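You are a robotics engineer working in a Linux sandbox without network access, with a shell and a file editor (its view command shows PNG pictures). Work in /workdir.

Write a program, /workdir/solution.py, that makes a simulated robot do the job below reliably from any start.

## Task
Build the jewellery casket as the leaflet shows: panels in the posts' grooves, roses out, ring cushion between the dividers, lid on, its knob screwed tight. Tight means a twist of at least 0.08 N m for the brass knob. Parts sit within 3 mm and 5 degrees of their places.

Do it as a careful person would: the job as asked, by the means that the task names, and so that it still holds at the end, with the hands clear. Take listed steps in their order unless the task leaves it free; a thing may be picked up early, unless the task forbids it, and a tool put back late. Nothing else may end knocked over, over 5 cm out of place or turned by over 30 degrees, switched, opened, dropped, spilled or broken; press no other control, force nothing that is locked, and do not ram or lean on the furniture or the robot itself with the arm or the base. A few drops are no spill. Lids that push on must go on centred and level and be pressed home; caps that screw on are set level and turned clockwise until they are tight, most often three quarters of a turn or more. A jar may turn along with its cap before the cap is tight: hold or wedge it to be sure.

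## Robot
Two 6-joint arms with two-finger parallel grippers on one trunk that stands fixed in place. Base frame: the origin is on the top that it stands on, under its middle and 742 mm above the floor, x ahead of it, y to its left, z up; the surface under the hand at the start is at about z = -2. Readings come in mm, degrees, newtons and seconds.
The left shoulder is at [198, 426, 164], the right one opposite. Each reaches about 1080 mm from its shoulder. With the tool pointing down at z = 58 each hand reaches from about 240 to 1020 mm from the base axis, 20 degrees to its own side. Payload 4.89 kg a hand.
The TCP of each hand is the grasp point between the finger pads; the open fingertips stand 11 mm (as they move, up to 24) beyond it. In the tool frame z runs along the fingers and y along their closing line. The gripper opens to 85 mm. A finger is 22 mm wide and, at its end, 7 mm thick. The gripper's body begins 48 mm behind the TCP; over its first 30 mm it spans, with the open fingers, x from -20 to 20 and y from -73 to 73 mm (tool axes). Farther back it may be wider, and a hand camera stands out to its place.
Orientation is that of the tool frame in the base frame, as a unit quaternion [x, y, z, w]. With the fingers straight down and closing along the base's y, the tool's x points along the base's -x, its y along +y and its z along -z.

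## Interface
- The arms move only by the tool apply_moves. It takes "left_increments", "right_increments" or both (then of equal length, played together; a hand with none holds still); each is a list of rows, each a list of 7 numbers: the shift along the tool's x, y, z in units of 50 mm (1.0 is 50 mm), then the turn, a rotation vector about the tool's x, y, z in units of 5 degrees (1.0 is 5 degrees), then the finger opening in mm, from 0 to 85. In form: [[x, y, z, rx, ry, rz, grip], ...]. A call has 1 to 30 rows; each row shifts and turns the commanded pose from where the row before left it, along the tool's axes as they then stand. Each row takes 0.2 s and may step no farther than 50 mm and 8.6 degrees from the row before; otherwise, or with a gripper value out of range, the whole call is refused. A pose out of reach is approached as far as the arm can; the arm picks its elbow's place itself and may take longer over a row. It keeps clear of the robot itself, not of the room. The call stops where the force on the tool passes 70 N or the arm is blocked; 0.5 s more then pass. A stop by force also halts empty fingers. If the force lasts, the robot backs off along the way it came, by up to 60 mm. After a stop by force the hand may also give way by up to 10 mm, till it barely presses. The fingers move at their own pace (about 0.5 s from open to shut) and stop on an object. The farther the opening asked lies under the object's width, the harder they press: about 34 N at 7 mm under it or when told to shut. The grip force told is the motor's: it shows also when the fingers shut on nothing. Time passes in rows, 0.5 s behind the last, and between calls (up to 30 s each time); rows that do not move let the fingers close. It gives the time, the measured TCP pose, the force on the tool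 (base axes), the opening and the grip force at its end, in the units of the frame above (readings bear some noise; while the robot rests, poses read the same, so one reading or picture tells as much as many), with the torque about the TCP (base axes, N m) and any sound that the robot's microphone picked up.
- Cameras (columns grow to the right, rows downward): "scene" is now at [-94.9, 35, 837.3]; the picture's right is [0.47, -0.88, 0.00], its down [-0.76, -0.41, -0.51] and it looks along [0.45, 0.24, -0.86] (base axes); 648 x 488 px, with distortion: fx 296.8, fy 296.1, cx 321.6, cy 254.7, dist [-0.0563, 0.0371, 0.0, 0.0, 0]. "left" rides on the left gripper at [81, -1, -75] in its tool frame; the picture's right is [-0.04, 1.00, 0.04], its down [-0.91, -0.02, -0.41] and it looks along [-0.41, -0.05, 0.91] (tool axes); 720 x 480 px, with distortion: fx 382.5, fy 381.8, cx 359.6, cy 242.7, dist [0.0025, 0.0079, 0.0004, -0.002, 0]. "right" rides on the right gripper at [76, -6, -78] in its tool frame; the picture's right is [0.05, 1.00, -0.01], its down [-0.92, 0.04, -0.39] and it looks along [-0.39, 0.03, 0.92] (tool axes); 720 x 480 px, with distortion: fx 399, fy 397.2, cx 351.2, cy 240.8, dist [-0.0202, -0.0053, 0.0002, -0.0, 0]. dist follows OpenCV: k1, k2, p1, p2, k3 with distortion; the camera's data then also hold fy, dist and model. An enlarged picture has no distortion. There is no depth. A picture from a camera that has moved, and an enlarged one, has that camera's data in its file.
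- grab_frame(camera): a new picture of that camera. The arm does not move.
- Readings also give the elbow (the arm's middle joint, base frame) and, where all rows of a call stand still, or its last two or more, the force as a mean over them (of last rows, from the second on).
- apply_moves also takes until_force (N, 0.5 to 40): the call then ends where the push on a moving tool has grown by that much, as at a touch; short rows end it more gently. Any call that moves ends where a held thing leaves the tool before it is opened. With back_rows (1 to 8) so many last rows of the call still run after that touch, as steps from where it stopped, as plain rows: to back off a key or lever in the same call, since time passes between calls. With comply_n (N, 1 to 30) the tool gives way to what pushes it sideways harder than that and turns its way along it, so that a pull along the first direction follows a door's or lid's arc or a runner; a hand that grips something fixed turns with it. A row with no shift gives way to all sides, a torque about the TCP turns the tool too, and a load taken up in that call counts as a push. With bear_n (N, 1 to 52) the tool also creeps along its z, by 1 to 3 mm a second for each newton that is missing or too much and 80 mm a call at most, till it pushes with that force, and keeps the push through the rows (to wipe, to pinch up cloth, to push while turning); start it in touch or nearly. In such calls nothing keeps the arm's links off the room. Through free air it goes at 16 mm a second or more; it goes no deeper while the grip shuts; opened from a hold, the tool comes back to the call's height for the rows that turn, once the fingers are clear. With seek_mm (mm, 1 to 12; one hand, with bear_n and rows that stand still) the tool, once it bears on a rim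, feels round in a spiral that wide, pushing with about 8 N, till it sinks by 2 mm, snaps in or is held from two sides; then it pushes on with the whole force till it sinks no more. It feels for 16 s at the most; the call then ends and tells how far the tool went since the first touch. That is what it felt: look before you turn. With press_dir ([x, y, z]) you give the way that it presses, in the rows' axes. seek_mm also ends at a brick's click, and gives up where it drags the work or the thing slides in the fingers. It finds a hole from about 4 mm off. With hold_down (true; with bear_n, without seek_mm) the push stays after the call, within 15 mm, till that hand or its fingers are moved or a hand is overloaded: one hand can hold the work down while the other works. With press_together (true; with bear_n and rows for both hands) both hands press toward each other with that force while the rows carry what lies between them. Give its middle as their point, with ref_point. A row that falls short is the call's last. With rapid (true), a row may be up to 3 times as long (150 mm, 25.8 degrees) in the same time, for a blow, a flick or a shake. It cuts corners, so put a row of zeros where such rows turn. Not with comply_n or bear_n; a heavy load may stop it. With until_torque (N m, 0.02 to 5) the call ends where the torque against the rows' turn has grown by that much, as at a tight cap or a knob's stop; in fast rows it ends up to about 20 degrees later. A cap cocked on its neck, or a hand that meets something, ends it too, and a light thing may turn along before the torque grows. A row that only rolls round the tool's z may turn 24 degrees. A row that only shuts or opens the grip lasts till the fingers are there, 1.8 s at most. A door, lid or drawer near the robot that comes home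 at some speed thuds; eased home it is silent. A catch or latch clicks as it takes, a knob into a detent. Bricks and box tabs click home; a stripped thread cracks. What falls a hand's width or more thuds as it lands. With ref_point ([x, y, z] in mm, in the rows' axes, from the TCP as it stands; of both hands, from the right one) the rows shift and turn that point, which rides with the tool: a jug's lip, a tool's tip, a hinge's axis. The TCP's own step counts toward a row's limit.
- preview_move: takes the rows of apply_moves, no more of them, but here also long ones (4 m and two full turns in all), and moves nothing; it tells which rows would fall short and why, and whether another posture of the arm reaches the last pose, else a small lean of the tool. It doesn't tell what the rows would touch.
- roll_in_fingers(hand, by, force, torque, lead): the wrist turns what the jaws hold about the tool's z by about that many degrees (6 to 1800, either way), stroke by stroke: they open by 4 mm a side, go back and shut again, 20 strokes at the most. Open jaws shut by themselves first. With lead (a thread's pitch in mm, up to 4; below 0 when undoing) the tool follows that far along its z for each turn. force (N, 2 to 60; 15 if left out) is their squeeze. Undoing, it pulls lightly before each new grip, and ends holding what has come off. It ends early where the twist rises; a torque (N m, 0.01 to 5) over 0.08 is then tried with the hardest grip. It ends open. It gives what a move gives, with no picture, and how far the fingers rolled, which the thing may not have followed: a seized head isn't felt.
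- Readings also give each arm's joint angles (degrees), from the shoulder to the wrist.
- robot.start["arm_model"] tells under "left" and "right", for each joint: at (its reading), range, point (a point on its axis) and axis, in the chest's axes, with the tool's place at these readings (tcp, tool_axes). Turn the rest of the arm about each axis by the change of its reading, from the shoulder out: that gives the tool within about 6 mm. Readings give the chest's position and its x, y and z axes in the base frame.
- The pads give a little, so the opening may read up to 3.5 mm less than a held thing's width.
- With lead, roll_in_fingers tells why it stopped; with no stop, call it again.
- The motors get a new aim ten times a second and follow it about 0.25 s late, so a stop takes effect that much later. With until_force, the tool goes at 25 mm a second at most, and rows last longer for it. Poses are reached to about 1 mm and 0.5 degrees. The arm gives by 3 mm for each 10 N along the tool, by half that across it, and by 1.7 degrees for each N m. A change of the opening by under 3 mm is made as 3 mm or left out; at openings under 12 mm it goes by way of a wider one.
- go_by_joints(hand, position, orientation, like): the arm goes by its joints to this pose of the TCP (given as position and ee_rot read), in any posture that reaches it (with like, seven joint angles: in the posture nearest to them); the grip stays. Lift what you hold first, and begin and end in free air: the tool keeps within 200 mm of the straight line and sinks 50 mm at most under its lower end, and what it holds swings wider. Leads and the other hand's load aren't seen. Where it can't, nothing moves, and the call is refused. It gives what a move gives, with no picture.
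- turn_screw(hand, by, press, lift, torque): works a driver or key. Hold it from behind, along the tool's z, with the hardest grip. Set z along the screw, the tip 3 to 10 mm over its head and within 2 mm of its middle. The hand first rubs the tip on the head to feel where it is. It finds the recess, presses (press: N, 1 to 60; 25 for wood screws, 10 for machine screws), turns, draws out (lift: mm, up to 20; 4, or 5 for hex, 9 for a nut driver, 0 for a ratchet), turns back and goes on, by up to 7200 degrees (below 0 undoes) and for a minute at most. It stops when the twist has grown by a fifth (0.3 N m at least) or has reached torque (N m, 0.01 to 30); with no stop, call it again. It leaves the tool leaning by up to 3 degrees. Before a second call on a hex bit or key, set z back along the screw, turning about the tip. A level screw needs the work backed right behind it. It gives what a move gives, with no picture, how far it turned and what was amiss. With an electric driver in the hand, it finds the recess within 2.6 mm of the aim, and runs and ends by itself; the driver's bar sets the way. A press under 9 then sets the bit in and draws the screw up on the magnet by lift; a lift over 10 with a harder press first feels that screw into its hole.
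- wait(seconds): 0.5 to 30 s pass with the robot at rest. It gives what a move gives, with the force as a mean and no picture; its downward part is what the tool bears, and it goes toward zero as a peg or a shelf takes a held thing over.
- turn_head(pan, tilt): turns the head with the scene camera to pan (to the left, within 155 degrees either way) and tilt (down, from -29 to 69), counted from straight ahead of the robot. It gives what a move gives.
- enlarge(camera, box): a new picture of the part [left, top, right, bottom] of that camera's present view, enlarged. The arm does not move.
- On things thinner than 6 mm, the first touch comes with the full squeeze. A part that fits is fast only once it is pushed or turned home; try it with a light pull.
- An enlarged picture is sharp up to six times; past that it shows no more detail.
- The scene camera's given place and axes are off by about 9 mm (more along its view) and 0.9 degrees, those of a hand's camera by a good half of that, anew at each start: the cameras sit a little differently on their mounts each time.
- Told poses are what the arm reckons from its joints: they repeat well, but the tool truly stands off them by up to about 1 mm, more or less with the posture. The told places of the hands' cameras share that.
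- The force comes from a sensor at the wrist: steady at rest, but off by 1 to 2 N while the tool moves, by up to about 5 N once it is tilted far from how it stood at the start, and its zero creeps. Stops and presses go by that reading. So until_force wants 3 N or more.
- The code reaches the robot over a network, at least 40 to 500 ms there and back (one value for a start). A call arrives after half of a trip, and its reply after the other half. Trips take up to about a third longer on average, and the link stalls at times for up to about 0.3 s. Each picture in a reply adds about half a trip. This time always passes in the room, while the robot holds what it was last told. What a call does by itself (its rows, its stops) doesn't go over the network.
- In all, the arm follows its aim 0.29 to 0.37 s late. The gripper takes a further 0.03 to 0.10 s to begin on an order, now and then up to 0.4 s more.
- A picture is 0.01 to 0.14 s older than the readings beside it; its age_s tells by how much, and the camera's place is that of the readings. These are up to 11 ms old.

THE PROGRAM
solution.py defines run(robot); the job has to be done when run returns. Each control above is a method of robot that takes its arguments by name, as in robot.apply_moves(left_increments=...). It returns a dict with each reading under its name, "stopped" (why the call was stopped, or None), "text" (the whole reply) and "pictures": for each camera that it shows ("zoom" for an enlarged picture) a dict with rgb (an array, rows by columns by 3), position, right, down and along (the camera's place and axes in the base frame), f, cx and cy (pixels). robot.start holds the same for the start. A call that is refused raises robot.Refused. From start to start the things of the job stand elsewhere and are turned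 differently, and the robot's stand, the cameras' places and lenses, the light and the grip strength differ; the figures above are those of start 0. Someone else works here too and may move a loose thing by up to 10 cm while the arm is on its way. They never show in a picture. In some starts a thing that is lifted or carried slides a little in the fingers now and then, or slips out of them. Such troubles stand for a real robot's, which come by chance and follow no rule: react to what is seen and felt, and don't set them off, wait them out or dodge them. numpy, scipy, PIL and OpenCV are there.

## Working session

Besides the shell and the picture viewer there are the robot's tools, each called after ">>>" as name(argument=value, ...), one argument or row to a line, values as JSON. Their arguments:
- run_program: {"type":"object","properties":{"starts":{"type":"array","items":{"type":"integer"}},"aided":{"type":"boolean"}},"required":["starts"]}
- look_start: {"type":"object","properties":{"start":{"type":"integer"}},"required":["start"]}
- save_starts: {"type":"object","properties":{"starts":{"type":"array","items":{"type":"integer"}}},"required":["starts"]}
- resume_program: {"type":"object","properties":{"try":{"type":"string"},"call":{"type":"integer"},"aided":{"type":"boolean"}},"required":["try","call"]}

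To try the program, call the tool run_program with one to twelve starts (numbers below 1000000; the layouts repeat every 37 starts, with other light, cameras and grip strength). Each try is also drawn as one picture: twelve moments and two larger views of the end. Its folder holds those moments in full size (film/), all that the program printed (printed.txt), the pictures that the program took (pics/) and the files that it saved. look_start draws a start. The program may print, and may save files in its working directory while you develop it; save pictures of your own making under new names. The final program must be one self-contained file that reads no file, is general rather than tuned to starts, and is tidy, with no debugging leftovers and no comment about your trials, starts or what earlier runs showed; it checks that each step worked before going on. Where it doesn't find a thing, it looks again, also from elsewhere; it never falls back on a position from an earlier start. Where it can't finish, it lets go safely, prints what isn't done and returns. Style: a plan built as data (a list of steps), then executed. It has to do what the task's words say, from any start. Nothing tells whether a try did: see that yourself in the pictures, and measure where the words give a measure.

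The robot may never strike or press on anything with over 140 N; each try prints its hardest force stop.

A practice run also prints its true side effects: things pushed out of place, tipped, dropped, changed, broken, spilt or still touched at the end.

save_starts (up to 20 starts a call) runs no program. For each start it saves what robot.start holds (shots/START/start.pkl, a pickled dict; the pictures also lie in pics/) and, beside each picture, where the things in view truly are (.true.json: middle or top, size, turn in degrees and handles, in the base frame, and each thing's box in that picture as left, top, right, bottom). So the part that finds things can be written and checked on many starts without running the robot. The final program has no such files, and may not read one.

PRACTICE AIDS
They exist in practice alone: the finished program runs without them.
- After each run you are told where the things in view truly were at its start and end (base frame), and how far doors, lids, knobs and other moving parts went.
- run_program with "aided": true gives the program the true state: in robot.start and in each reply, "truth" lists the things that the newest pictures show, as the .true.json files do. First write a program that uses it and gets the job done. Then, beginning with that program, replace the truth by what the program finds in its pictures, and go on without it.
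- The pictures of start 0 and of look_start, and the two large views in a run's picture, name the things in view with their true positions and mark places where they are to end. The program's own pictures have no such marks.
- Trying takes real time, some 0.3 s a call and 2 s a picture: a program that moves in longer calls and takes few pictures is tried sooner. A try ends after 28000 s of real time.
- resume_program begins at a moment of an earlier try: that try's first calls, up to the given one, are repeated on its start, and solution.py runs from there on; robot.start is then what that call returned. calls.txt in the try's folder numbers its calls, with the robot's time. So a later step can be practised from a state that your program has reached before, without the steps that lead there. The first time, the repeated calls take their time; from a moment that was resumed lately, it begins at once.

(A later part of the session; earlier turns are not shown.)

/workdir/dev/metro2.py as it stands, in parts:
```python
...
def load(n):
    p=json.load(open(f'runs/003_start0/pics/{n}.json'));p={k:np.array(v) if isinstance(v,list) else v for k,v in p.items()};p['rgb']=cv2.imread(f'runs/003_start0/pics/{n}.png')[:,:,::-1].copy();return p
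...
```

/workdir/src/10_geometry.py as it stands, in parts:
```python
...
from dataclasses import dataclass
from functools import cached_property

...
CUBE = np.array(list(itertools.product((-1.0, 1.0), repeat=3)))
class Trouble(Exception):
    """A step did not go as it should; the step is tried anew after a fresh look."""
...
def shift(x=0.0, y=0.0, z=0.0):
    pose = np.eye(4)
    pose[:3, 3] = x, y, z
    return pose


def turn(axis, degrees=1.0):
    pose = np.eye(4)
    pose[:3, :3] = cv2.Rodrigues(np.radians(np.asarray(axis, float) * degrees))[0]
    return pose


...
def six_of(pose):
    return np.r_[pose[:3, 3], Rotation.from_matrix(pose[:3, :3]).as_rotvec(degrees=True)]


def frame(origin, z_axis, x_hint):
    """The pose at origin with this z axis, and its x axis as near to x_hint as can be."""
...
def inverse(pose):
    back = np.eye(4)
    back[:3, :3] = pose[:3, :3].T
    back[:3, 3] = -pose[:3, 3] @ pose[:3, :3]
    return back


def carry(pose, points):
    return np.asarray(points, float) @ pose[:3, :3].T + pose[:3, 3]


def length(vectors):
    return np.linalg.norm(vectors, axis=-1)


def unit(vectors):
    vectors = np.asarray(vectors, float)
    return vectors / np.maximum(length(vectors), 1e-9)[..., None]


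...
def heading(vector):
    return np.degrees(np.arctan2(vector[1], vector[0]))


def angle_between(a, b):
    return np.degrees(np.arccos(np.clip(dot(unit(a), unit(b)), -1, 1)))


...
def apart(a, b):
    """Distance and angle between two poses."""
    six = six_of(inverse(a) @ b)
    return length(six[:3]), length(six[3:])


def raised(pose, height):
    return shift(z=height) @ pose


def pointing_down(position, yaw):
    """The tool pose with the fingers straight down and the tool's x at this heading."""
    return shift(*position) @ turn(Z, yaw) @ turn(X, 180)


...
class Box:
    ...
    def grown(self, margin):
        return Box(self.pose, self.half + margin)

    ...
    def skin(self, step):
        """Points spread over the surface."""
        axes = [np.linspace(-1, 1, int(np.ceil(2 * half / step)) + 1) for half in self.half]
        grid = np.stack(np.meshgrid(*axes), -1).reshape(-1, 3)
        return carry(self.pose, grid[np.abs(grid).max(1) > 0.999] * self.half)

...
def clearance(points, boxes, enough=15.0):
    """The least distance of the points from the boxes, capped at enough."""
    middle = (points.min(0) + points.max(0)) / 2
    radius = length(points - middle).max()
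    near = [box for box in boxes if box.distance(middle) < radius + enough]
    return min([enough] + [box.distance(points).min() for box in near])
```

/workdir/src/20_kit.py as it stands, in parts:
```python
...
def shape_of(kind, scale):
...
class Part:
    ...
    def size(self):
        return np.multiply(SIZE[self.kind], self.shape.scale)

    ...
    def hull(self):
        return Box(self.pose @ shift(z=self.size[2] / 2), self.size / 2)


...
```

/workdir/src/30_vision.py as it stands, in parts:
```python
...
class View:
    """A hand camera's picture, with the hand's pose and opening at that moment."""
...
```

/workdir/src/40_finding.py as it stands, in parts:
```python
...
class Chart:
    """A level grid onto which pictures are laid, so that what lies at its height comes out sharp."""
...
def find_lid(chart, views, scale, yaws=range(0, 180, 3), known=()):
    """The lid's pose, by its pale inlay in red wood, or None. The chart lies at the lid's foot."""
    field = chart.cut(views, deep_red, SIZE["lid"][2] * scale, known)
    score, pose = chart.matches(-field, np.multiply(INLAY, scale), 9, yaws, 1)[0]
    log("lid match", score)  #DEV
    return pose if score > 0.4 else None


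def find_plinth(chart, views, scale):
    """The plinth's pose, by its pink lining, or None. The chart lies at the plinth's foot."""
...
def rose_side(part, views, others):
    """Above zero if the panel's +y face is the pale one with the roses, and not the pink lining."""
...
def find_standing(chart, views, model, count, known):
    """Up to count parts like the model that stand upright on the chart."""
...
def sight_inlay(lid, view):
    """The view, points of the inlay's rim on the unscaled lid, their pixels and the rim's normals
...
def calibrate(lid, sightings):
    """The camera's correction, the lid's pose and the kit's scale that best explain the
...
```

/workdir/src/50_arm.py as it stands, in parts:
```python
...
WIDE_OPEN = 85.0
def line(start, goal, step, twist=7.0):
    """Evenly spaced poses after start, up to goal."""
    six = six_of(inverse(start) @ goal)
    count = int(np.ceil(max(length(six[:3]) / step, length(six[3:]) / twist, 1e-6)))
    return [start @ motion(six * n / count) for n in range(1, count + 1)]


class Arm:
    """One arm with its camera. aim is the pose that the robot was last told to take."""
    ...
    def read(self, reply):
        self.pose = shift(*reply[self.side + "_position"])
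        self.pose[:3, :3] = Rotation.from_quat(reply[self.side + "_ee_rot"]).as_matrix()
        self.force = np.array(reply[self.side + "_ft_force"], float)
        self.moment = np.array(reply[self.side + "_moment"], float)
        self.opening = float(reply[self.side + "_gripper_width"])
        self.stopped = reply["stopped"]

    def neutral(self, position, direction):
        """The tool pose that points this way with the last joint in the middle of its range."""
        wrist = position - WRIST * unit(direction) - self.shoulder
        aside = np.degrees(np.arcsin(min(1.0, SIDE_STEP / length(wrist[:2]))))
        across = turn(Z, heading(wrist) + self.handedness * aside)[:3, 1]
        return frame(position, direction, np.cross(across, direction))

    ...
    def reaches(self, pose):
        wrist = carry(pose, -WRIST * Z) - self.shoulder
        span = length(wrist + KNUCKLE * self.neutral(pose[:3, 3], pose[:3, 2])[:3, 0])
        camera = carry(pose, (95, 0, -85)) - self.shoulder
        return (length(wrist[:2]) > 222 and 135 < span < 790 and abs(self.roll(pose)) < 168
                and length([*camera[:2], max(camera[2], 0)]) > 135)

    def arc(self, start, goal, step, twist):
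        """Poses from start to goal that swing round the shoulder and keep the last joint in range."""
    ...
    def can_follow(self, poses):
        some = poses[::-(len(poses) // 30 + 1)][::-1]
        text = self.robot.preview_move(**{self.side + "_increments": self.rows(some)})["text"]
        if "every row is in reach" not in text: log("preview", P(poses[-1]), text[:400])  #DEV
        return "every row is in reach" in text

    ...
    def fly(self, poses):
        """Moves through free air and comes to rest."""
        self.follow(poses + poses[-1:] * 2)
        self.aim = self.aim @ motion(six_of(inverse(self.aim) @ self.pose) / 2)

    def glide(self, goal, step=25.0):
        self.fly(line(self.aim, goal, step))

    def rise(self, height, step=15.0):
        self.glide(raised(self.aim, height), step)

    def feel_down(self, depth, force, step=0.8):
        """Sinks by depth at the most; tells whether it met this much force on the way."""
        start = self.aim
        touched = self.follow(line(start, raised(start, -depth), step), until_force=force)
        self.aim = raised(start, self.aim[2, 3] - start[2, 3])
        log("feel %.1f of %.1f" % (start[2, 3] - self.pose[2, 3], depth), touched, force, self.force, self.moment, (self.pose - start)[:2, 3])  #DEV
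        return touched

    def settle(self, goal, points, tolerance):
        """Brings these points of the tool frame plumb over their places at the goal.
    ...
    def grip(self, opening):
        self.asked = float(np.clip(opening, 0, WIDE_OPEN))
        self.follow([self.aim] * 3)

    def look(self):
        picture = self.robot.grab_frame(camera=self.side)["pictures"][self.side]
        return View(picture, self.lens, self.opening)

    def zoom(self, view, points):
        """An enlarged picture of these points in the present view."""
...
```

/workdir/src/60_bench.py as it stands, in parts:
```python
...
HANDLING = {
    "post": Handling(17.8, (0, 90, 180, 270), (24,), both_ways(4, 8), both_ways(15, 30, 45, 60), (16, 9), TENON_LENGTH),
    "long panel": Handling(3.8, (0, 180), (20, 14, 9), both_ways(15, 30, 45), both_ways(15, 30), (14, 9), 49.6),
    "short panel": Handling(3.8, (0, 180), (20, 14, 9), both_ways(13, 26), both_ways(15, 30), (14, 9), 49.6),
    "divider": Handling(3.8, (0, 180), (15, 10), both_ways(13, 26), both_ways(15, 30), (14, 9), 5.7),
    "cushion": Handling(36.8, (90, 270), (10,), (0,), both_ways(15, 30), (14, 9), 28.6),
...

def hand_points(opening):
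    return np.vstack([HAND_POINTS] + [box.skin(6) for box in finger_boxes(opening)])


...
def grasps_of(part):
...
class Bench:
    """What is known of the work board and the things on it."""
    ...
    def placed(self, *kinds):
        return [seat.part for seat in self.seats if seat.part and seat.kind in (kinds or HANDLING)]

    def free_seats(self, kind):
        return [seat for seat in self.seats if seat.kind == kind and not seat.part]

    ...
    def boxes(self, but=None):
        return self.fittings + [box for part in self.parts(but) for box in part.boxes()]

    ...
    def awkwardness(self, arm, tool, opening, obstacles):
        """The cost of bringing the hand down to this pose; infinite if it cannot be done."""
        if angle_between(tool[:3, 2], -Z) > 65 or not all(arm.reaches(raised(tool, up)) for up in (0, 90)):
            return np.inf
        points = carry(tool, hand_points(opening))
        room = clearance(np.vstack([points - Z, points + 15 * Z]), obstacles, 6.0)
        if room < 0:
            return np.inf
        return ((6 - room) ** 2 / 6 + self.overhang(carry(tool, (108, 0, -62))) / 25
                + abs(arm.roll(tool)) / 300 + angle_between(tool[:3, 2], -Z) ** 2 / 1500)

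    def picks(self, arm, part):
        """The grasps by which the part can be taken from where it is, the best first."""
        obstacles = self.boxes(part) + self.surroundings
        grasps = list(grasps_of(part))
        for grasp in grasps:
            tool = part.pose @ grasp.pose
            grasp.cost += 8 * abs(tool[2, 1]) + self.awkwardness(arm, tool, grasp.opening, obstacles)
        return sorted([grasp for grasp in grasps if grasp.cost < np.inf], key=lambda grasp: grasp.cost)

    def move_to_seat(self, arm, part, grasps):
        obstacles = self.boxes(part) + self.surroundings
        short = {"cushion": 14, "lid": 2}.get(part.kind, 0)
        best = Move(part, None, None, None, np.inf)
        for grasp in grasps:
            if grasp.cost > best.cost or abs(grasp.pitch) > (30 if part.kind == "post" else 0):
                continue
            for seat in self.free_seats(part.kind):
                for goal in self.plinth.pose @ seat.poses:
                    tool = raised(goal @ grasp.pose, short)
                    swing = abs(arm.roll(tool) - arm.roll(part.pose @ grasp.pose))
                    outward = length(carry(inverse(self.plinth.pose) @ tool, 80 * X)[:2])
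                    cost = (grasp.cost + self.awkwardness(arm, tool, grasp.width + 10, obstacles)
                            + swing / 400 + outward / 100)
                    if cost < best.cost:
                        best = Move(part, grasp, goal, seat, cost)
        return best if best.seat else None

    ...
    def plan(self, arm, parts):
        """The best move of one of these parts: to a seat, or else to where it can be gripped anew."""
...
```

```bash
cd /workdir && python - <<'EOF'
p='src/60_bench.py';s=open(p).read()
s=s.replace('''        """The grasps by which the part can be taken from where it is, the best first."""
        obstacles = self.boxes(part) + self.surroundings
        grasps = list(grasps_of(part))
        for grasp in grasps:
            tool = part.pose @ grasp.pose
            grasp.cost += 8 * abs(tool[2, 1]) + self.awkwardness(arm, tool, grasp.opening, obstacles)
        return sorted([grasp for grasp in grasps if grasp.cost < np.inf], key=lambda grasp: grasp.cost)
''','''        """The better grasps by which the part can be taken from where it is, the best first."""
        obstacles = self.boxes(part) + self.surroundings
        grasps, least = [], np.inf
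        for grasp in sorted(grasps_of(part), key=lambda grasp: grasp.cost):
            if grasp.cost > least + 2.5:
                break
            tool = part.pose @ grasp.pose
            grasp.cost += 8 * abs(tool[2, 1]) + self.awkwardness(arm, tool, grasp.opening, obstacles)
            least = min(least, grasp.cost)
            if grasp.cost < np.inf:
                grasps.append(grasp)
        return sorted(grasps, key=lambda grasp: grasp.cost)
''')
s=s.replace('''abs(grasp.pitch) > (30 if part.kind == "post" else 0)''','''abs(grasp.pitch) > {"post": 30, "knob": 0}.get(part.kind, 15)''')
s=s.replace('''def hand_points(opening):''','''@cache
def hand_points(opening):''').replace("hand_points(opening))","hand_points(round(opening)))")
open(p,'w').write(s)
p='src/10_geometry.py';s=open(p).read()
s=s.replace("import cached_property","import cache, cached_property")
open(p,'w').write(s)
p='src/50_arm.py';s=open(p).read()
s=s.replace("> 222","> 219")
open(p,'w').write(s)
EOF
cat > src/70_builder.py <<'EOF'
# ---------------------------------------------------------------------------- the work

CALIBRATION_VIEWS = (    # yaw, pitch and roll of the tool, distance, and the aim point on the lid
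    (0, 0, 0, 290, 0, 0), (0, 12, 0, 300, -115, 0), (0, 12, 0, 300, 90, -50), (0, 0, 0, 190, 0, 0),
    (0, 24, 0, 230, 0, 0), (0, -15, 0, 240, 0, 0), (0, 10, 22, 235, 0, 0), (0, 10, -22, 235, 0, 0),
    (-60, 0, 0, 225, 0, 0), (-120, 0, 0, 250, 0, 0), (60, 0, 0, 225, 0, 0), (120, 0, 0, 250, 0, 0))
SURVEY_VIEWS = (    # places over the board from which the camera looks straight down
    [(220, y) for y in (60, -40, -130)] + [(80, y) for y in (-130, -40, 60)]
    + [(-80, y) for y in (60, -40, -150)] + [(-225, y) for y in range(-160, 91, 50)])
SEARCH = [(0.0, 0.0)] + [tuple(turn(Z, yaw)[:2, 0] * radius) for radius, count in ((0.6, 8), (1.2, 12))
                         for yaw in range(0, 360, 360 // count)]


class Builder:
    """Does the plan's steps with the left arm."""

    def __init__(self, robot):
        self.robot = robot
        self.arm = Arm(robot, "left")
        self.bench = None
        self.held = None    # the part in the fingers
        self.hold = None    # its pose in the tool's frame

    # -- moving about

    def travel(self, goal):
        """Goes up, across and down to the goal, as low as is safe."""
        arm, bench = self.arm, self.bench
        points = hand_points(round(max(arm.opening, arm.asked)))
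        if self.held:
            points = np.vstack([points, self.held.at(self.hold).hull().skin(8)])
        obstacles = [part.hull() for part in bench.parts(self.held)] + bench.fittings + bench.surroundings if bench else []
        step, twist = (20.0, 4.0) if self.held else (40.0, 8.0)
        for height in max(arm.aim[2, 3], goal[2, 3]) + np.arange(0, 200, 15):
            start, end = (raised(pose, height - pose[2, 3]) for pose in (arm.aim, goal))
            if all(clearance(carry(pose, points), obstacles) > 9 for pose in [start] + arm.arc(start, end, 14.0, 7.0)):
                path = line(arm.aim, start, step) + arm.arc(start, end, step, twist) + line(end, goal, step)
                if arm.can_follow(path):
                    return arm.fly(path)
        raise Trouble("the hand finds no free way")

    def look_at(self, point, yaw, distance, pitch=0.0, roll=0.0):
        """A picture of the point from about this side and distance."""
        arm = self.arm
        tool = pointing_down((0, 0, 0), yaw) @ turn(Y, pitch) @ turn(X, roll)
        outward = unit(np.cross(Z, point - arm.shoulder))
        obstacles = self.bench.boxes() + self.bench.surroundings if self.bench else []
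        for farther, lean, swing in itertools.product((0, 50, 100), (0, 10, 20), (0, 25, -25)):
            leaning = turn(outward, lean) @ turn(Z, swing) @ tool
            pose = shift(*point - carry(leaning @ arm.lens.mount, Z * (distance + farther))) @ leaning
            if arm.reaches(pose) and clearance(carry(pose, hand_points(round(arm.asked))), obstacles) > 12:
                self.travel(pose)
                return arm.look()
        raise Trouble("the camera cannot be brought there")

    def with_zoom(self, view, part):
        return [view, self.arm.zoom(view, part.hull().grown(3.0).corners())]

    # -- getting to know the bench

    def park_right_arm(self):
        arm = Arm(self.robot, "right")
        above = raised(arm.pose, 420 - arm.pose[2, 3])
        rest = arm.neutral(arm.shoulder + (400, 0, 256), -Z)
        arm.fly(line(arm.aim, above, 40.0) + arm.arc(above, rest, 40.0, 8.0))

    def find_board(self):
        """Looks down from high above the spot that the head faces, then from round about it."""
        arm, head = self.arm, self.robot.start["pictures"]["scene"]
        gaze = np.array(head["position"]) - np.multiply(head["along"], head["position"][2] / head["along"][2])
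        self.bench, arm.asked = None, 0.0
        for x, y, yaw in ((30, 30, 135), (30, 30, 180), (0, -80, 100), (130, 130, 135), (150, -100, 160)):
            view = self.look_at(gaze + (x, y, 0), yaw, 560, pitch=24)
            chart = Chart(shift(*view.eye[:2], BOARD_THICKNESS / 2), (900, 900), 3.0)
            plinth = Part("plinth", shape_of("plinth", 0.97), find_plinth(chart, [view], 0.97))
            if plinth.pose is None:
                continue
            chart = Chart(plinth.pose, (820, 420), 3.0)
            lid = find_lid(chart, [view], 0.97, known=plinth.boxes())
            if lid is not None:
                if carry(inverse(plinth.pose), lid[:3, 3])[0] < 0:
                    plinth.pose = plinth.pose @ turn(Z, 180)
                self.bench = Bench(plinth, plinth.pose)
                self.bench.loose = [self.bench.part("lid", lid)]
                log("board", P(plinth.pose), P(lid))  #DEV
                return
        raise Trouble("the plinth and the lid are not to be seen")

    def calibrate_camera(self):
        """Finds the camera's true place on the hand, and the kit's size, from the lid's inlay."""
        bench, (lid,) = self.bench, self.bench.loose
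        front, sightings = heading(-bench.board[:3, 1]), []
        for yaw, pitch, roll, distance, x, y in CALIBRATION_VIEWS:
            view = self.look_at(lid.top + bench.board[:3, :2] @ (x, y), front + yaw, distance, pitch, roll)
            if sighting := sight_inlay(lid, view):
                sightings.append(sighting)
        if len(sightings) < len(CALIBRATION_VIEWS) - 2:
            raise Trouble("the lid's inlay was lost from view")
        correction, pose, scale, errors = calibrate(lid, sightings)
        log("calibration", six_of(correction), P(pose), scale, errors)  #DEV
        if errors.max() > 1.0:
            raise Trouble("the pictures of the lid do not agree")
        self.arm.lens.correction = correction
        foot = raised(bench.board, pose[2, 3] - LID_REST * scale - bench.board[2, 3])
        views = [self.look_at(carry(foot, (0, 0, DECK)), front + yaw, 250, 10) for yaw in (70, 0, -70)]
        plinth = Part("plinth", shape_of("plinth", scale), find_plinth(Chart(foot, (420, 360)), views, scale))
        if plinth.pose is None:
            raise Trouble("the plinth was lost from view")
        fit = fit_edges(plinth, views, (), (4, 4, 6, 0.02, 0.02, 3), (3.0, 1.5, 0.8, 0.4))
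        log("plinth", P(fit.pose), fit.score, fit.worst, fit.pose[2, 3] - foot[2, 3])  #DEV
        if fit.worst < 0.4:
            raise Trouble("the plinth cannot be measured")
        self.bench = Bench(plinth.at(fit.pose), fit.pose)

    def survey(self):
        """Looks the whole board over for the parts that are not in place yet."""
        bench, self.arm.asked = self.bench, 0.0
        front = heading(-bench.board[:3, 1])
        views = [self.look_at(carry(bench.board, (x, y, 0)), front, 280, 24) for x, y in SURVEY_VIEWS]
        chart = Chart(bench.middle @ shift(y=-15), 2 * bench.half + (70, 50))
        bench.loose = []
        if bench.free_seats("lid") and (pose := find_lid(Chart(raised(bench.middle, LID_REST), (760, 400), 2.0), views, bench.scale, known=bench.plinth.boxes())) is not None:
            fit = fit_edges(bench.part("lid", pose), views, (), ANY_WAY, (4.0, 2.0, 1.0, 0.5))
            log("lid", P(fit.pose), fit.score)  #DEV
            if fit.score > 0.42:
                bench.loose.append(bench.part("lid", fit.pose))
        for kind in ("cushion", "post", "long panel", "short panel", "divider", "knob"):
            if count := len(bench.free_seats(kind)):
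                known = [box for part in bench.parts() for box in part.boxes()]
                bench.loose += find_standing(chart, views, bench.part(kind), count, known)
        for part in bench.loose:
            if part.kind in PANELS and rose_side(part, views, bench.boxes(part)) < 0:
                part.pose = part.pose @ turn(Z, 180)
        log("survey", [part.kind for part in bench.loose])  #DEV

    def measure(self, part, views, slack, windows=(1.5, 0.8, 0.4), least=0.35):
        fit = fit_edges(part, views, self.bench.boxes(part), slack, windows)
        log("measure", part.kind, "%.2f %.2f" % (fit.score, fit.worst), six_of(inverse(part.pose) @ fit.pose), P(fit.pose))  #DEV
        if fit.worst < least:
            raise Trouble(f"the {part.kind} is not where it was thought to be")
        part.pose = fit.pose

    # -- handling

    def pick(self, move):
        arm, part, grasp = self.arm, move.part, move.grasp
        arm.asked = 60.0
        tool = part.pose @ grasp.pose
        yaw = heading(tool[:3, 0]) + (90 if arm.roll(tool) > 0 else -90)
        views = self.with_zoom(self.look_at(part.middle, yaw, 200), part)[1:]
        self.travel(raised(tool, 60))
        views += self.with_zoom(arm.look(), part)[1:]
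        self.measure(part, views, UPRIGHT if part.tilt < 1.5 and part.kind != "lid" else ANY_WAY, (2.5, 1.2, 0.6, 0.3))
        tool = part.pose @ grasp.pose
        arm.asked = grasp.opening
        arm.glide(raised(tool, 32), 10.0)
        arm.settle(raised(tool, 28), [(0, 0, 0)], 0.5)
        if arm.feel_down(28, 4.0, 2.5) and arm.pose[2, 3] > tool[2, 3] + 1.5:
            raise Trouble(f"the fingers met something above the {part.kind}")
        arm.grip(grasp.width - 9)
        log("gripped", arm.opening, arm.force, six_of(inverse(tool) @ arm.pose))  #DEV
        if not grasp.width - 3.0 < arm.opening < grasp.width + 1.5:
            raise Trouble(f"the fingers did not close on the {part.kind}")
        self.held, self.hold = part, inverse(arm.pose) @ part.pose
        self.check_hold()
        arm.rise(16, 4.0)
        log("lifted", arm.opening, arm.force)  #DEV

    def check_hold(self):
        """Measures how the part lies in the fingers; gives the hand camera's picture."""
        arm, part = self.arm, self.held
        view = arm.look()
        part.pose = view.tool @ self.hold
        closing = self.hold[1, :3] ** 2
        slack = np.r_[0.3 + 0.7 * closing, 0.6 - 0.3 * closing]
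        views = self.with_zoom(view, part)
        self.measure(part, views[1:], slack, (1.0, 0.5, 0.3), 0.2)
        self.hold = inverse(view.tool) @ part.pose
        log("hold", six_of(self.hold @ inverse(ROUND(self.hold))), "loose", six_of(inverse(part.pose) @ fit_edges(part, views[1:], (), ANY_WAY).pose))  #DEV
        return view

    def seat_pose(self, move):
        """Where the part is to go, by the plinth and the posts as they were last seen."""
        bench = self.bench
        goal = min(bench.plinth.pose @ move.seat.poses, key=lambda pose: apart(pose, move.goal)[1])
        if move.part.kind in PANELS:
            posts = sorted(bench.placed("post"), key=lambda post: length(post.top - goal[:3, 3]))[:2]
            grooves = [min(carry(inverse(goal) @ post.pose, (7 * X, 7 * Y) + post.size[2] * Z), key=length) for post in posts]
            a, b = sorted(grooves, key=lambda groove: groove[0])
            log("grooves", a, b)  #DEV
            return goal @ shift(*(a + b)[:2] / 2) @ turn(Z, heading(b - a))
        if move.part.kind == "knob":
            lid, = bench.placed("lid")
            return frame(lid.top, Z, goal[:3, 0])
        return goal

    def insert(self, move):
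        arm, bench, part = self.arm, self.bench, move.part
        entry = HANDLING[part.kind].entry * bench.scale
        above = {"divider": 60, "cushion": 55}.get(part.kind, entry + 25)
        self.travel(raised(self.seat_pose(move) @ inverse(self.hold), above))
        view = self.check_hold()
        if part.kind in ("post", "divider") + PANELS:
            before = bench.plinth.pose
            self.measure(bench.plinth, [view, arm.zoom(view, carry(move.goal, 28 * CUBE * (1, 1, 0) + 12 * Z))], (1, 1, 0.15, 0.02, 0.02, 0.3), (0.8, 0.4), 0.25)
            for other in bench.placed():
                other.pose = bench.plinth.pose @ inverse(before) @ other.pose
        goal = self.seat_pose(move)
        corners = carry(self.hold, CUBE * part.size * (0.5, 0.5, 0))
        for x, y in SEARCH:
            home = goal @ shift(x, y) @ inverse(self.hold)
            arm.settle(raised(home, entry + 2.5), corners, 0.25)
            arm.feel_down(6.0, 3.5)
            left = arm.pose[2, 3] - home[2, 3]
            log("peck", x, y, "sunk %.2f" % (entry - left))  #DEV
            if entry - left > 2.0:
                break
        else:
            raise Trouble(f"the {part.kind} does not find its seat")
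        if left > 6:
            arm.feel_down(left - 3, 6.0, 2.0)
        for force in (4.0, 10.0, 20.0):
            arm.feel_down(arm.pose[2, 3] - home[2, 3] + 2 + force / 2, force)
            left = arm.pose[2, 3] - home[2, 3]
            log("home? left %.2f" % left, arm.opening)  #DEV
            if left < {"cushion": 13, "knob": 6}.get(part.kind, 0.6):
                break
        part.pose = goal

    def set_down(self, move):
        arm = self.arm
        self.travel(raised(move.goal @ inverse(self.hold), 25))
        self.check_hold()
        arm.glide(raised(move.goal @ inverse(self.hold), 5), 8.0)
        arm.feel_down(12, 3.0)
        move.part.pose = move.goal

    def let_go(self):
        arm = self.arm
        arm.grip(max(arm.opening + 9, 13))
        log("opened", arm.opening, arm.force)  #DEV
        self.held = None
        arm.rise(45, 8.0)

    def inspect(self, move):
        """Measures the part where it has been left, against the plinth."""
        bench, part = self.bench, move.part
        self.arm.asked = WIDE_OPEN
        front = heading(-bench.board[:3, 1])
        views = [view for yaw in (45, -45) for view in self.with_zoom(self.look_at(part.middle, front + yaw, 215, 10), part)]
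        if part.kind not in ("lid", "knob"):
            before = bench.plinth.pose
            self.measure(bench.plinth, views, (1, 1, 0.15, 0.02, 0.02, 0.3), (0.8, 0.4), 0.2)
            for other in bench.placed():
                other.pose = bench.plinth.pose @ inverse(before) @ other.pose
        self.measure(part, views[1::2], ANY_WAY, (2.5, 1.2, 0.6, 0.3), 0.2)
        goal = min(bench.plinth.pose @ move.seat.poses, key=lambda pose: apart(pose, part.pose)[1])
        log("INSPECT", part.kind, six_of(inverse(goal) @ part.pose))  #DEV
        move.seat.part = part
        bench.loose.remove(part)

    def install(self, kind):
        bench = self.bench
        while True:
            parts = [part for part in bench.loose if part.kind == kind]
            if not parts:
                raise Trouble(f"no {kind} is to be seen")
            move = bench.plan(self.arm, parts)
            log("MOVE", kind, P(move.part.pose), "pitch", move.grasp.pitch, "cost %.1f" % move.cost, P(move.goal), bool(move.seat))  #DEV
            self.pick(move)
            if move.seat:
                break
            self.set_down(move)
            self.let_go()
        self.insert(move)
        if kind == "knob":
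            self.screw()
        self.let_go()
        self.inspect(move)

    def screw(self):
        arm = self.arm
        for _ in range(3):
            reply = self.robot.roll_in_fingers(hand="left", by=900, torque=0.12, lead=1.0)
            arm.read(reply)
            arm.aim = arm.pose
            log("ROLL", reply["text"])  #DEV
            if reply["stopped"]:
                break

    def recover(self):
        self.let_go()
        self.survey()


PLAN = (
    [("park the right arm", Builder.park_right_arm),
     ("find the work board", Builder.find_board),
     ("calibrate the hand camera", Builder.calibrate_camera),
     ("find the parts", Builder.survey)]
    + [("stand a post in the plinth", Builder.install, "post")] * 4
    + [("slide a long panel into the grooves", Builder.install, "long panel")] * 2
    + [("slide a short panel into the grooves", Builder.install, "short panel")] * 2
    + [("stand a divider in the lining", Builder.install, "divider")] * 2
    + [("lay the ring cushion between the dividers", Builder.install, "cushion"),
       ("put the lid on", Builder.install, "lid"),
       ("screw the knob on", Builder.install, "knob")])


def run(robot):
    robot = Recorder(robot)  #DEV
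    builder = Builder(robot)
    for number, (name, action, *arguments) in enumerate(PLAN):
        if checkpoint(builder, number, name): continue  #DEV
        for attempt in range(2):
            try:
                if attempt:
                    builder.recover()
                action(builder, *arguments)
                break
            except (Trouble, robot.Refused) as trouble:
                log("TROUBLE", trouble)  #DEV
                print(f"{name}: {trouble}")
        else:
            return
EOF
cat > dev/hooks.py <<'EOF'
# ---- dev hooks
import pickle as _pk, base64 as _b64, zlib as _zl, traceback as _tb, sys as _sys
np.set_printoptions(suppress=True, precision=2, linewidth=200)
_D = dict(n=0, t=0.0, f=None, rec=None, fits=None, quiet=False)
def log(*a):
    if _D['f'] is None: _D['f'] = open('log.txt', 'w')
    print('[%d %.0f]' % (_D['n'], _D['t']), *[round(float(x), 3) if isinstance(x, float) else x for x in a], file=_D['f'], flush=True)
def P(T): return '(%.1f %.1f %.1f yaw %.1f tilt %.1f)' % (*T[:3, 3], heading(T[:3, 0]), angle_between(T[:3, 2], Z))
def ROUND(T):
    R = np.eye(4); R[:3, :3] = np.round(T[:3, :3]); return R if abs(np.linalg.det(R) - 1) < .01 else np.eye(4)
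def _dump(name, x):
    if _D.get(name) is None: _D[name] = open(name + '.pkl', 'wb')
    _pk.dump(x, _D[name]); _D[name].flush()
def _slim(r):
    r = dict(r); r['pictures'] = {c: {k: v for k, v in p.items() if k != 'rgb'} for c, p in r.get('pictures', {}).items()}; return r
class Recorder:
    def __init__(s, robot):
        s._r = robot; s.start = robot.start; s.Refused = robot.Refused; _dump('rec', (0, 'start', {}, _slim(robot.start)))
    def __getattr__(s, name):
        def call(**kw):
            _D['n'] += 1
            try: r = getattr(s._r, name)(**kw)
            except s.Refused as e:
                _dump('rec', (_D['n'], name, kw, str(e))); raise
            _D['t'] = r.get('time', _D['t'])
            for c, p in r.get('pictures', {}).items(): p['id'] = (_D['n'], c)
            _dump('rec', (_D['n'], name, kw, _slim(r)))
            if r.get('stopped') and 'as was asked' not in r['stopped']: log('STOPPED', r['stopped'])
            for l in r.get('text', '').splitlines():
                if any(w in l.lower() for w in ('sound', 'heard', 'micro')): log('SOUND', l)
            return r
        return call
_vi = View.__init__
def _view_init(s, picture, lens, opening): _vi(s, picture, lens, opening); s.id = picture.get('id')
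View.__init__ = _view_init
_fe = fit_edges
def fit_edges(part, views, others, slack, *a, **k):
    f = _fe(part, views, others, slack, *a, **k)
    fr = _sys._getframe(1); tag = fr.f_back.f_code.co_name + '.' + fr.f_code.co_name
    if len(views) < 8:
        _dump('fits', dict(n=_D['n'], tag=tag, kind=part.kind, scale=part.shape.scale, pose=part.pose, views=[(v.id, v.opening) for v in views], mount=views[0].lens.mount, corr=views[0].lens.correction,
                       others=np.array([np.r_[b.pose.ravel(), b.half] for b in others], np.float32), slack=slack, a=a, k=k, out=f.pose, score=f.score, worst=f.worst))
    return f
_RESUME = None
def checkpoint(b, number, name):
    if _RESUME:
        st = _pk.loads(_zl.decompress(_b64.b64decode(_RESUME)))
        if number < st['number']: return True
        if number == st['number']:
            b.arm.lens.mount, b.arm.lens.correction, b.arm.aim, b.arm.asked = st['arm']
            b.bench = Bench(Part('plinth', shape_of('plinth', st['scale']), st['plinth']), st['board'])
            b.bench.loose = [b.bench.part(k, p) for k, p in st['loose']]
            for seat, p in zip(b.bench.seats, st['seats']): seat.part = None if p is None else b.bench.part(seat.kind, p)
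    log('==== STEP', number, name)
    if b.bench:
        B = b.bench
        _dump('state', dict(number=number, n=_D['n'], arm=(b.arm.lens.mount, b.arm.lens.correction, b.arm.aim, b.arm.asked), scale=B.scale, plinth=B.plinth.pose, board=B.board,
              loose=[(p.kind, p.pose) for p in B.loose], seats=[s.part and s.part.pose for s in B.seats]))
    return number >= _STOP
_STOP = 99
EOF
cat > tools/build.py <<'EOF'
"""build.py [final] [stop=N] [resume=RUN:STEP] [extra=file]"""
import sys,glob,re,pickle,base64,zlib
opt=dict(a.split('=') if '=' in a else (a,1) for a in sys.argv[1:])
src='\n\n'.join(open(f).read() for f in sorted(glob.glob('/workdir/src/[0-9]*.py')))
if 'final' in opt: src=''.join(l for l in src.splitlines(True) if not l.rstrip().endswith('#DEV'))
else:
    src+='\n\n'+open('/workdir/dev/hooks.py').read()
    if 'stop' in opt: src+='_STOP = %s\n'%opt['stop']
    if 'resume' in opt:
        run,step=opt['resume'].split(':');f=open(f'/workdir/runs/{run}/state.pkl','rb')
        while (st:=pickle.load(f))['number']!=int(step): pass
        src+='_RESUME = %r\n'%base64.b64encode(zlib.compress(pickle.dumps(st)));print('resume at call',st['n'])
    if 'extra' in opt: src+=open(opt['extra']).read()
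compile(src,'solution.py','exec');open('/workdir/solution.py','w').write(src);print(len(src.splitlines()),'lines')
EOF
python tools/build.py
```

```text
1516 lines
```

>>> run_program(
  starts=[0,9,13],
)

```text
start 0: the program ran to its end; ended at 224 s after 149 calls; force stops 0; side effects: none; picture: runs/007_start0/film.png
truly, at the start (base frame, mm): corner post middle [342.0, 489.0, 38.0], turned 52.0 degrees; corner post middle [330.0, 432.0, 39.0], turned 60.0 degrees; corner post middle [297.0, 392.0, 39.0], turned -129.0 degrees; corner post middle [265.0, 352.0, 39.0], turned -30.0 degrees; long rose panel middle [597.0, 463.0, 32.0], turned 50.0 degrees; long rose panel middle [646.0, 444.0, 32.0], turned 61.0 degrees; short rose panel middle [496.0, 534.0, 32.0], turned 55.0 degrees; short rose panel middle [457.0, 583.0, 32.0], turned 51.0 degrees; divider middle [557.0, 508.0, 24.0], turned 51.0 degrees; divider middle [486.0, 566.0, 24.0], turned 51.0 degrees; ring cushion middle [197.0, 246.0, 22.0], turned 62.0 degrees; casket lid middle [303.0, 126.0, 28.0], turned 51.0 degrees; brass knob middle [158.0, 167.0, 20.0], turned 116.0 degrees; casket leaflet middle [625.0, 180.0, 131.0], turned -128.0 degrees; casket plinth middle [425.0, 321.0, 19.0], turned -129.0 degrees; yellow shorts middle [189.0, -118.0, 31.0], its own corners (two of the hem, then the upper outer ends) [[149.0, -153.0, -1.0], [244.0, -224.0, 0.0], [323.0, -148.0, 2.0], [224.0, -33.0, 1.0]], the middle of its top edge [260.0, -155.0, 0.0], 18% lying open
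truly, at the end (base frame, mm): corner post middle [330.0, 432.0, 39.0], turned 60.0 degrees; corner post middle [297.0, 392.0, 39.0], turned -129.0 degrees; corner post middle [265.0, 352.0, 39.0], turned -30.0 degrees; long rose panel middle [597.0, 463.0, 32.0], turned 50.0 degrees; long rose panel middle [646.0, 444.0, 32.0], turned 61.0 degrees; short rose panel middle [496.0, 534.0, 32.0], turned 55.0 degrees; short rose panel middle [457.0, 583.0, 32.0], turned 51.0 degrees; divider middle [557.0, 508.0, 24.0], turned 51.0 degrees; divider middle [486.0, 566.0, 24.0], turned 51.0 degrees; ring cushion middle [197.0, 246.0, 22.0], turned 62.0 degrees; casket lid middle [303.0, 126.0, 28.0], turned 51.0 degrees; brass knob middle [158.0, 167.0, 20.0], turned 116.0 degrees; blue work board middle [394.0, 346.0, 9.0], turned -129.0 degrees; casket plinth middle [425.0, 321.0, 19.0], turned -129.0 degrees; yellow shorts middle [189.0, -118.0, 31.0], its own corners (two of the hem, then the upper outer ends) [[149.0, -153.0, -1.0], [244.0, -224.0, 0.0], [323.0, -148.0, 2.0], [224.0, -33.0, 1.0]], the middle of its top edge [260.0, -155.0, 0.0], 18% lying open; casket leaflet middle [625.0, 180.0, 131.0], turned -128.0 degrees
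stand a post in the plinth: no post is to be seen
stand a post in the plinth: no post is to be seen

start 9: the program ran to its end; ended at 685 s after 505 calls; force stops 0; side effects: casket short is still touched; picture: runs/007_start9/film.png
truly, at the start (base frame, mm): corner post middle [425.0, 418.0, 37.0], turned 60.0 degrees; corner post middle [361.0, 363.0, 38.0], turned 140.0 degrees; corner post middle [323.0, 331.0, 38.0], turned 40.0 degrees; corner post middle [261.0, 281.0, 37.0], turned 92.0 degrees; long rose panel middle [623.0, 363.0, 31.0], turned 40.0 degrees; long rose panel middle [652.0, 329.0, 31.0], turned 40.0 degrees; short rose panel middle [507.0, 500.0, 31.0], turned -140.0 degrees; short rose panel middle [594.0, 398.0, 31.0], turned 14.0 degrees; divider middle [548.0, 450.0, 23.0], turned 29.0 degrees; divider middle [565.0, 432.0, 23.0], turned -140.0 degrees; ring cushion middle [212.0, 215.0, 21.0], turned -147.0 degrees; casket lid middle [284.0, 82.0, 27.0], turned 30.0 degrees; brass knob middle [145.0, 134.0, 19.0], turned -26.0 degrees; casket leaflet middle [568.0, 45.0, 130.0], turned -142.0 degrees; blue work board middle [409.0, 269.0, 9.0], turned -140.0 degrees; casket plinth middle [434.0, 239.0, 18.0], turned -140.0 degrees
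truly, at the end (base frame, mm): corner post middle [408.0, 149.0, 43.0], turned 40.0 degrees; corner post middle [526.0, 251.0, 43.0], turned 130.0 degrees; corner post middle [461.0, 328.0, 43.0], turned -139.0 degrees; corner post middle [342.0, 227.0, 43.0], turned -50.0 degrees; long rose panel middle [401.0, 277.0, 48.0], turned -140.0 degrees; long rose panel middle [467.0, 200.0, 48.0], turned 40.0 degrees; short rose panel middle [493.0, 290.0, 123.0], turned 130.0 degrees; short rose panel middle [374.0, 189.0, 48.0], turned -50.0 degrees; divider middle [548.0, 450.0, 23.0], turned 29.0 degrees; divider middle [565.0, 432.0, 23.0], turned -140.0 degrees; ring cushion middle [212.0, 215.0, 21.0], turned -147.0 degrees; casket lid middle [284.0, 82.0, 27.0], turned 30.0 degrees; brass knob middle [145.0, 134.0, 19.0], turned -26.0 degrees; casket plinth middle [434.0, 239.0, 18.0], turned -140.0 degrees; blue work board middle [409.0, 269.0, 9.0], turned -140.0 degrees; casket leaflet middle [568.0, 45.0, 130.0], turned -142.0 degrees
stand a post in the plinth: the arm stopped: stopped in row 30 (left hand): the held thing left the tool; the commanded pose is now the measured one
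slide a short panel into the grooves: the plinth is not where it was thought to be
slide a short panel into the grooves: the plinth is not where it was thought to be

start 13: the program ran to its end; ended at 257 s after 150 calls; force stops 0; side effects: none; picture: runs/007_start13/film.png
truly, at the start (base frame, mm): corner post middle [408.0, 449.0, 31.0], turned 60.0 degrees; corner post middle [363.0, 384.0, 32.0], turned 45.0 degrees; corner post middle [313.0, 365.0, 31.0], turned 45.0 degrees; corner post middle [238.0, 295.0, 31.0], turned -28.0 degrees; long rose panel middle [616.0, 402.0, 25.0], turned 45.0 degrees; long rose panel middle [658.0, 363.0, 25.0], turned 47.0 degrees; short rose panel middle [522.0, 485.0, 25.0], turned 78.0 degrees; short rose panel middle [494.0, 526.0, 25.0], turned 45.0 degrees; divider middle [565.0, 474.0, 18.0], turned 44.0 degrees; divider middle [585.0, 433.0, 18.0], turned 14.0 degrees; ring cushion middle [217.0, 227.0, 16.0], turned 50.0 degrees; casket lid middle [297.0, 120.0, 22.0], turned 44.0 degrees; brass knob middle [164.0, 142.0, 14.0], turned 69.0 degrees; casket leaflet middle [610.0, 107.0, 126.0], turned -133.0 degrees; casket plinth middle [442.0, 269.0, 13.0], turned -135.0 degrees; blue work board middle [415.0, 296.0, 4.0], turned -135.0 degrees
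truly, at the end (base frame, mm): corner post middle [408.0, 449.0, 31.0], turned 60.0 degrees; corner post middle [363.0, 384.0, 32.0], turned 45.0 degrees; corner post middle [313.0, 365.0, 31.0], turned 45.0 degrees; corner post middle [238.0, 295.0, 31.0], turned -28.0 degrees; long rose panel middle [616.0, 402.0, 25.0], turned 45.0 degrees; long rose panel middle [658.0, 363.0, 25.0], turned 47.0 degrees; short rose panel middle [522.0, 485.0, 25.0], turned 78.0 degrees; short rose panel middle [494.0, 526.0, 25.0], turned 45.0 degrees; divider middle [565.0, 474.0, 18.0], turned 44.0 degrees; divider middle [585.0, 433.0, 18.0], turned 14.0 degrees; ring cushion middle [217.0, 227.0, 16.0], turned 50.0 degrees; casket lid middle [297.0, 120.0, 22.0], turned 44.0 degrees; brass knob middle [164.0, 142.0, 14.0], turned 69.0 degrees; blue work board middle [415.0, 296.0, 4.0], turned -135.0 degrees; casket plinth middle [442.0, 269.0, 13.0], turned -135.0 degrees; yellow shorts middle [162.0, -144.0, 27.0], its own corners (two of the hem, then the upper outer ends) [[119.0, -174.0, -5.0], [205.0, -255.0, -5.0], [292.0, -188.0, -3.0], [206.0, -63.0, -3.0]], the middle of its top edge [229.0, -188.0, -5.0], 18% lying open
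stand a post in the plinth: no post is to be seen
stand a post in the plinth: no post is to be seen
```

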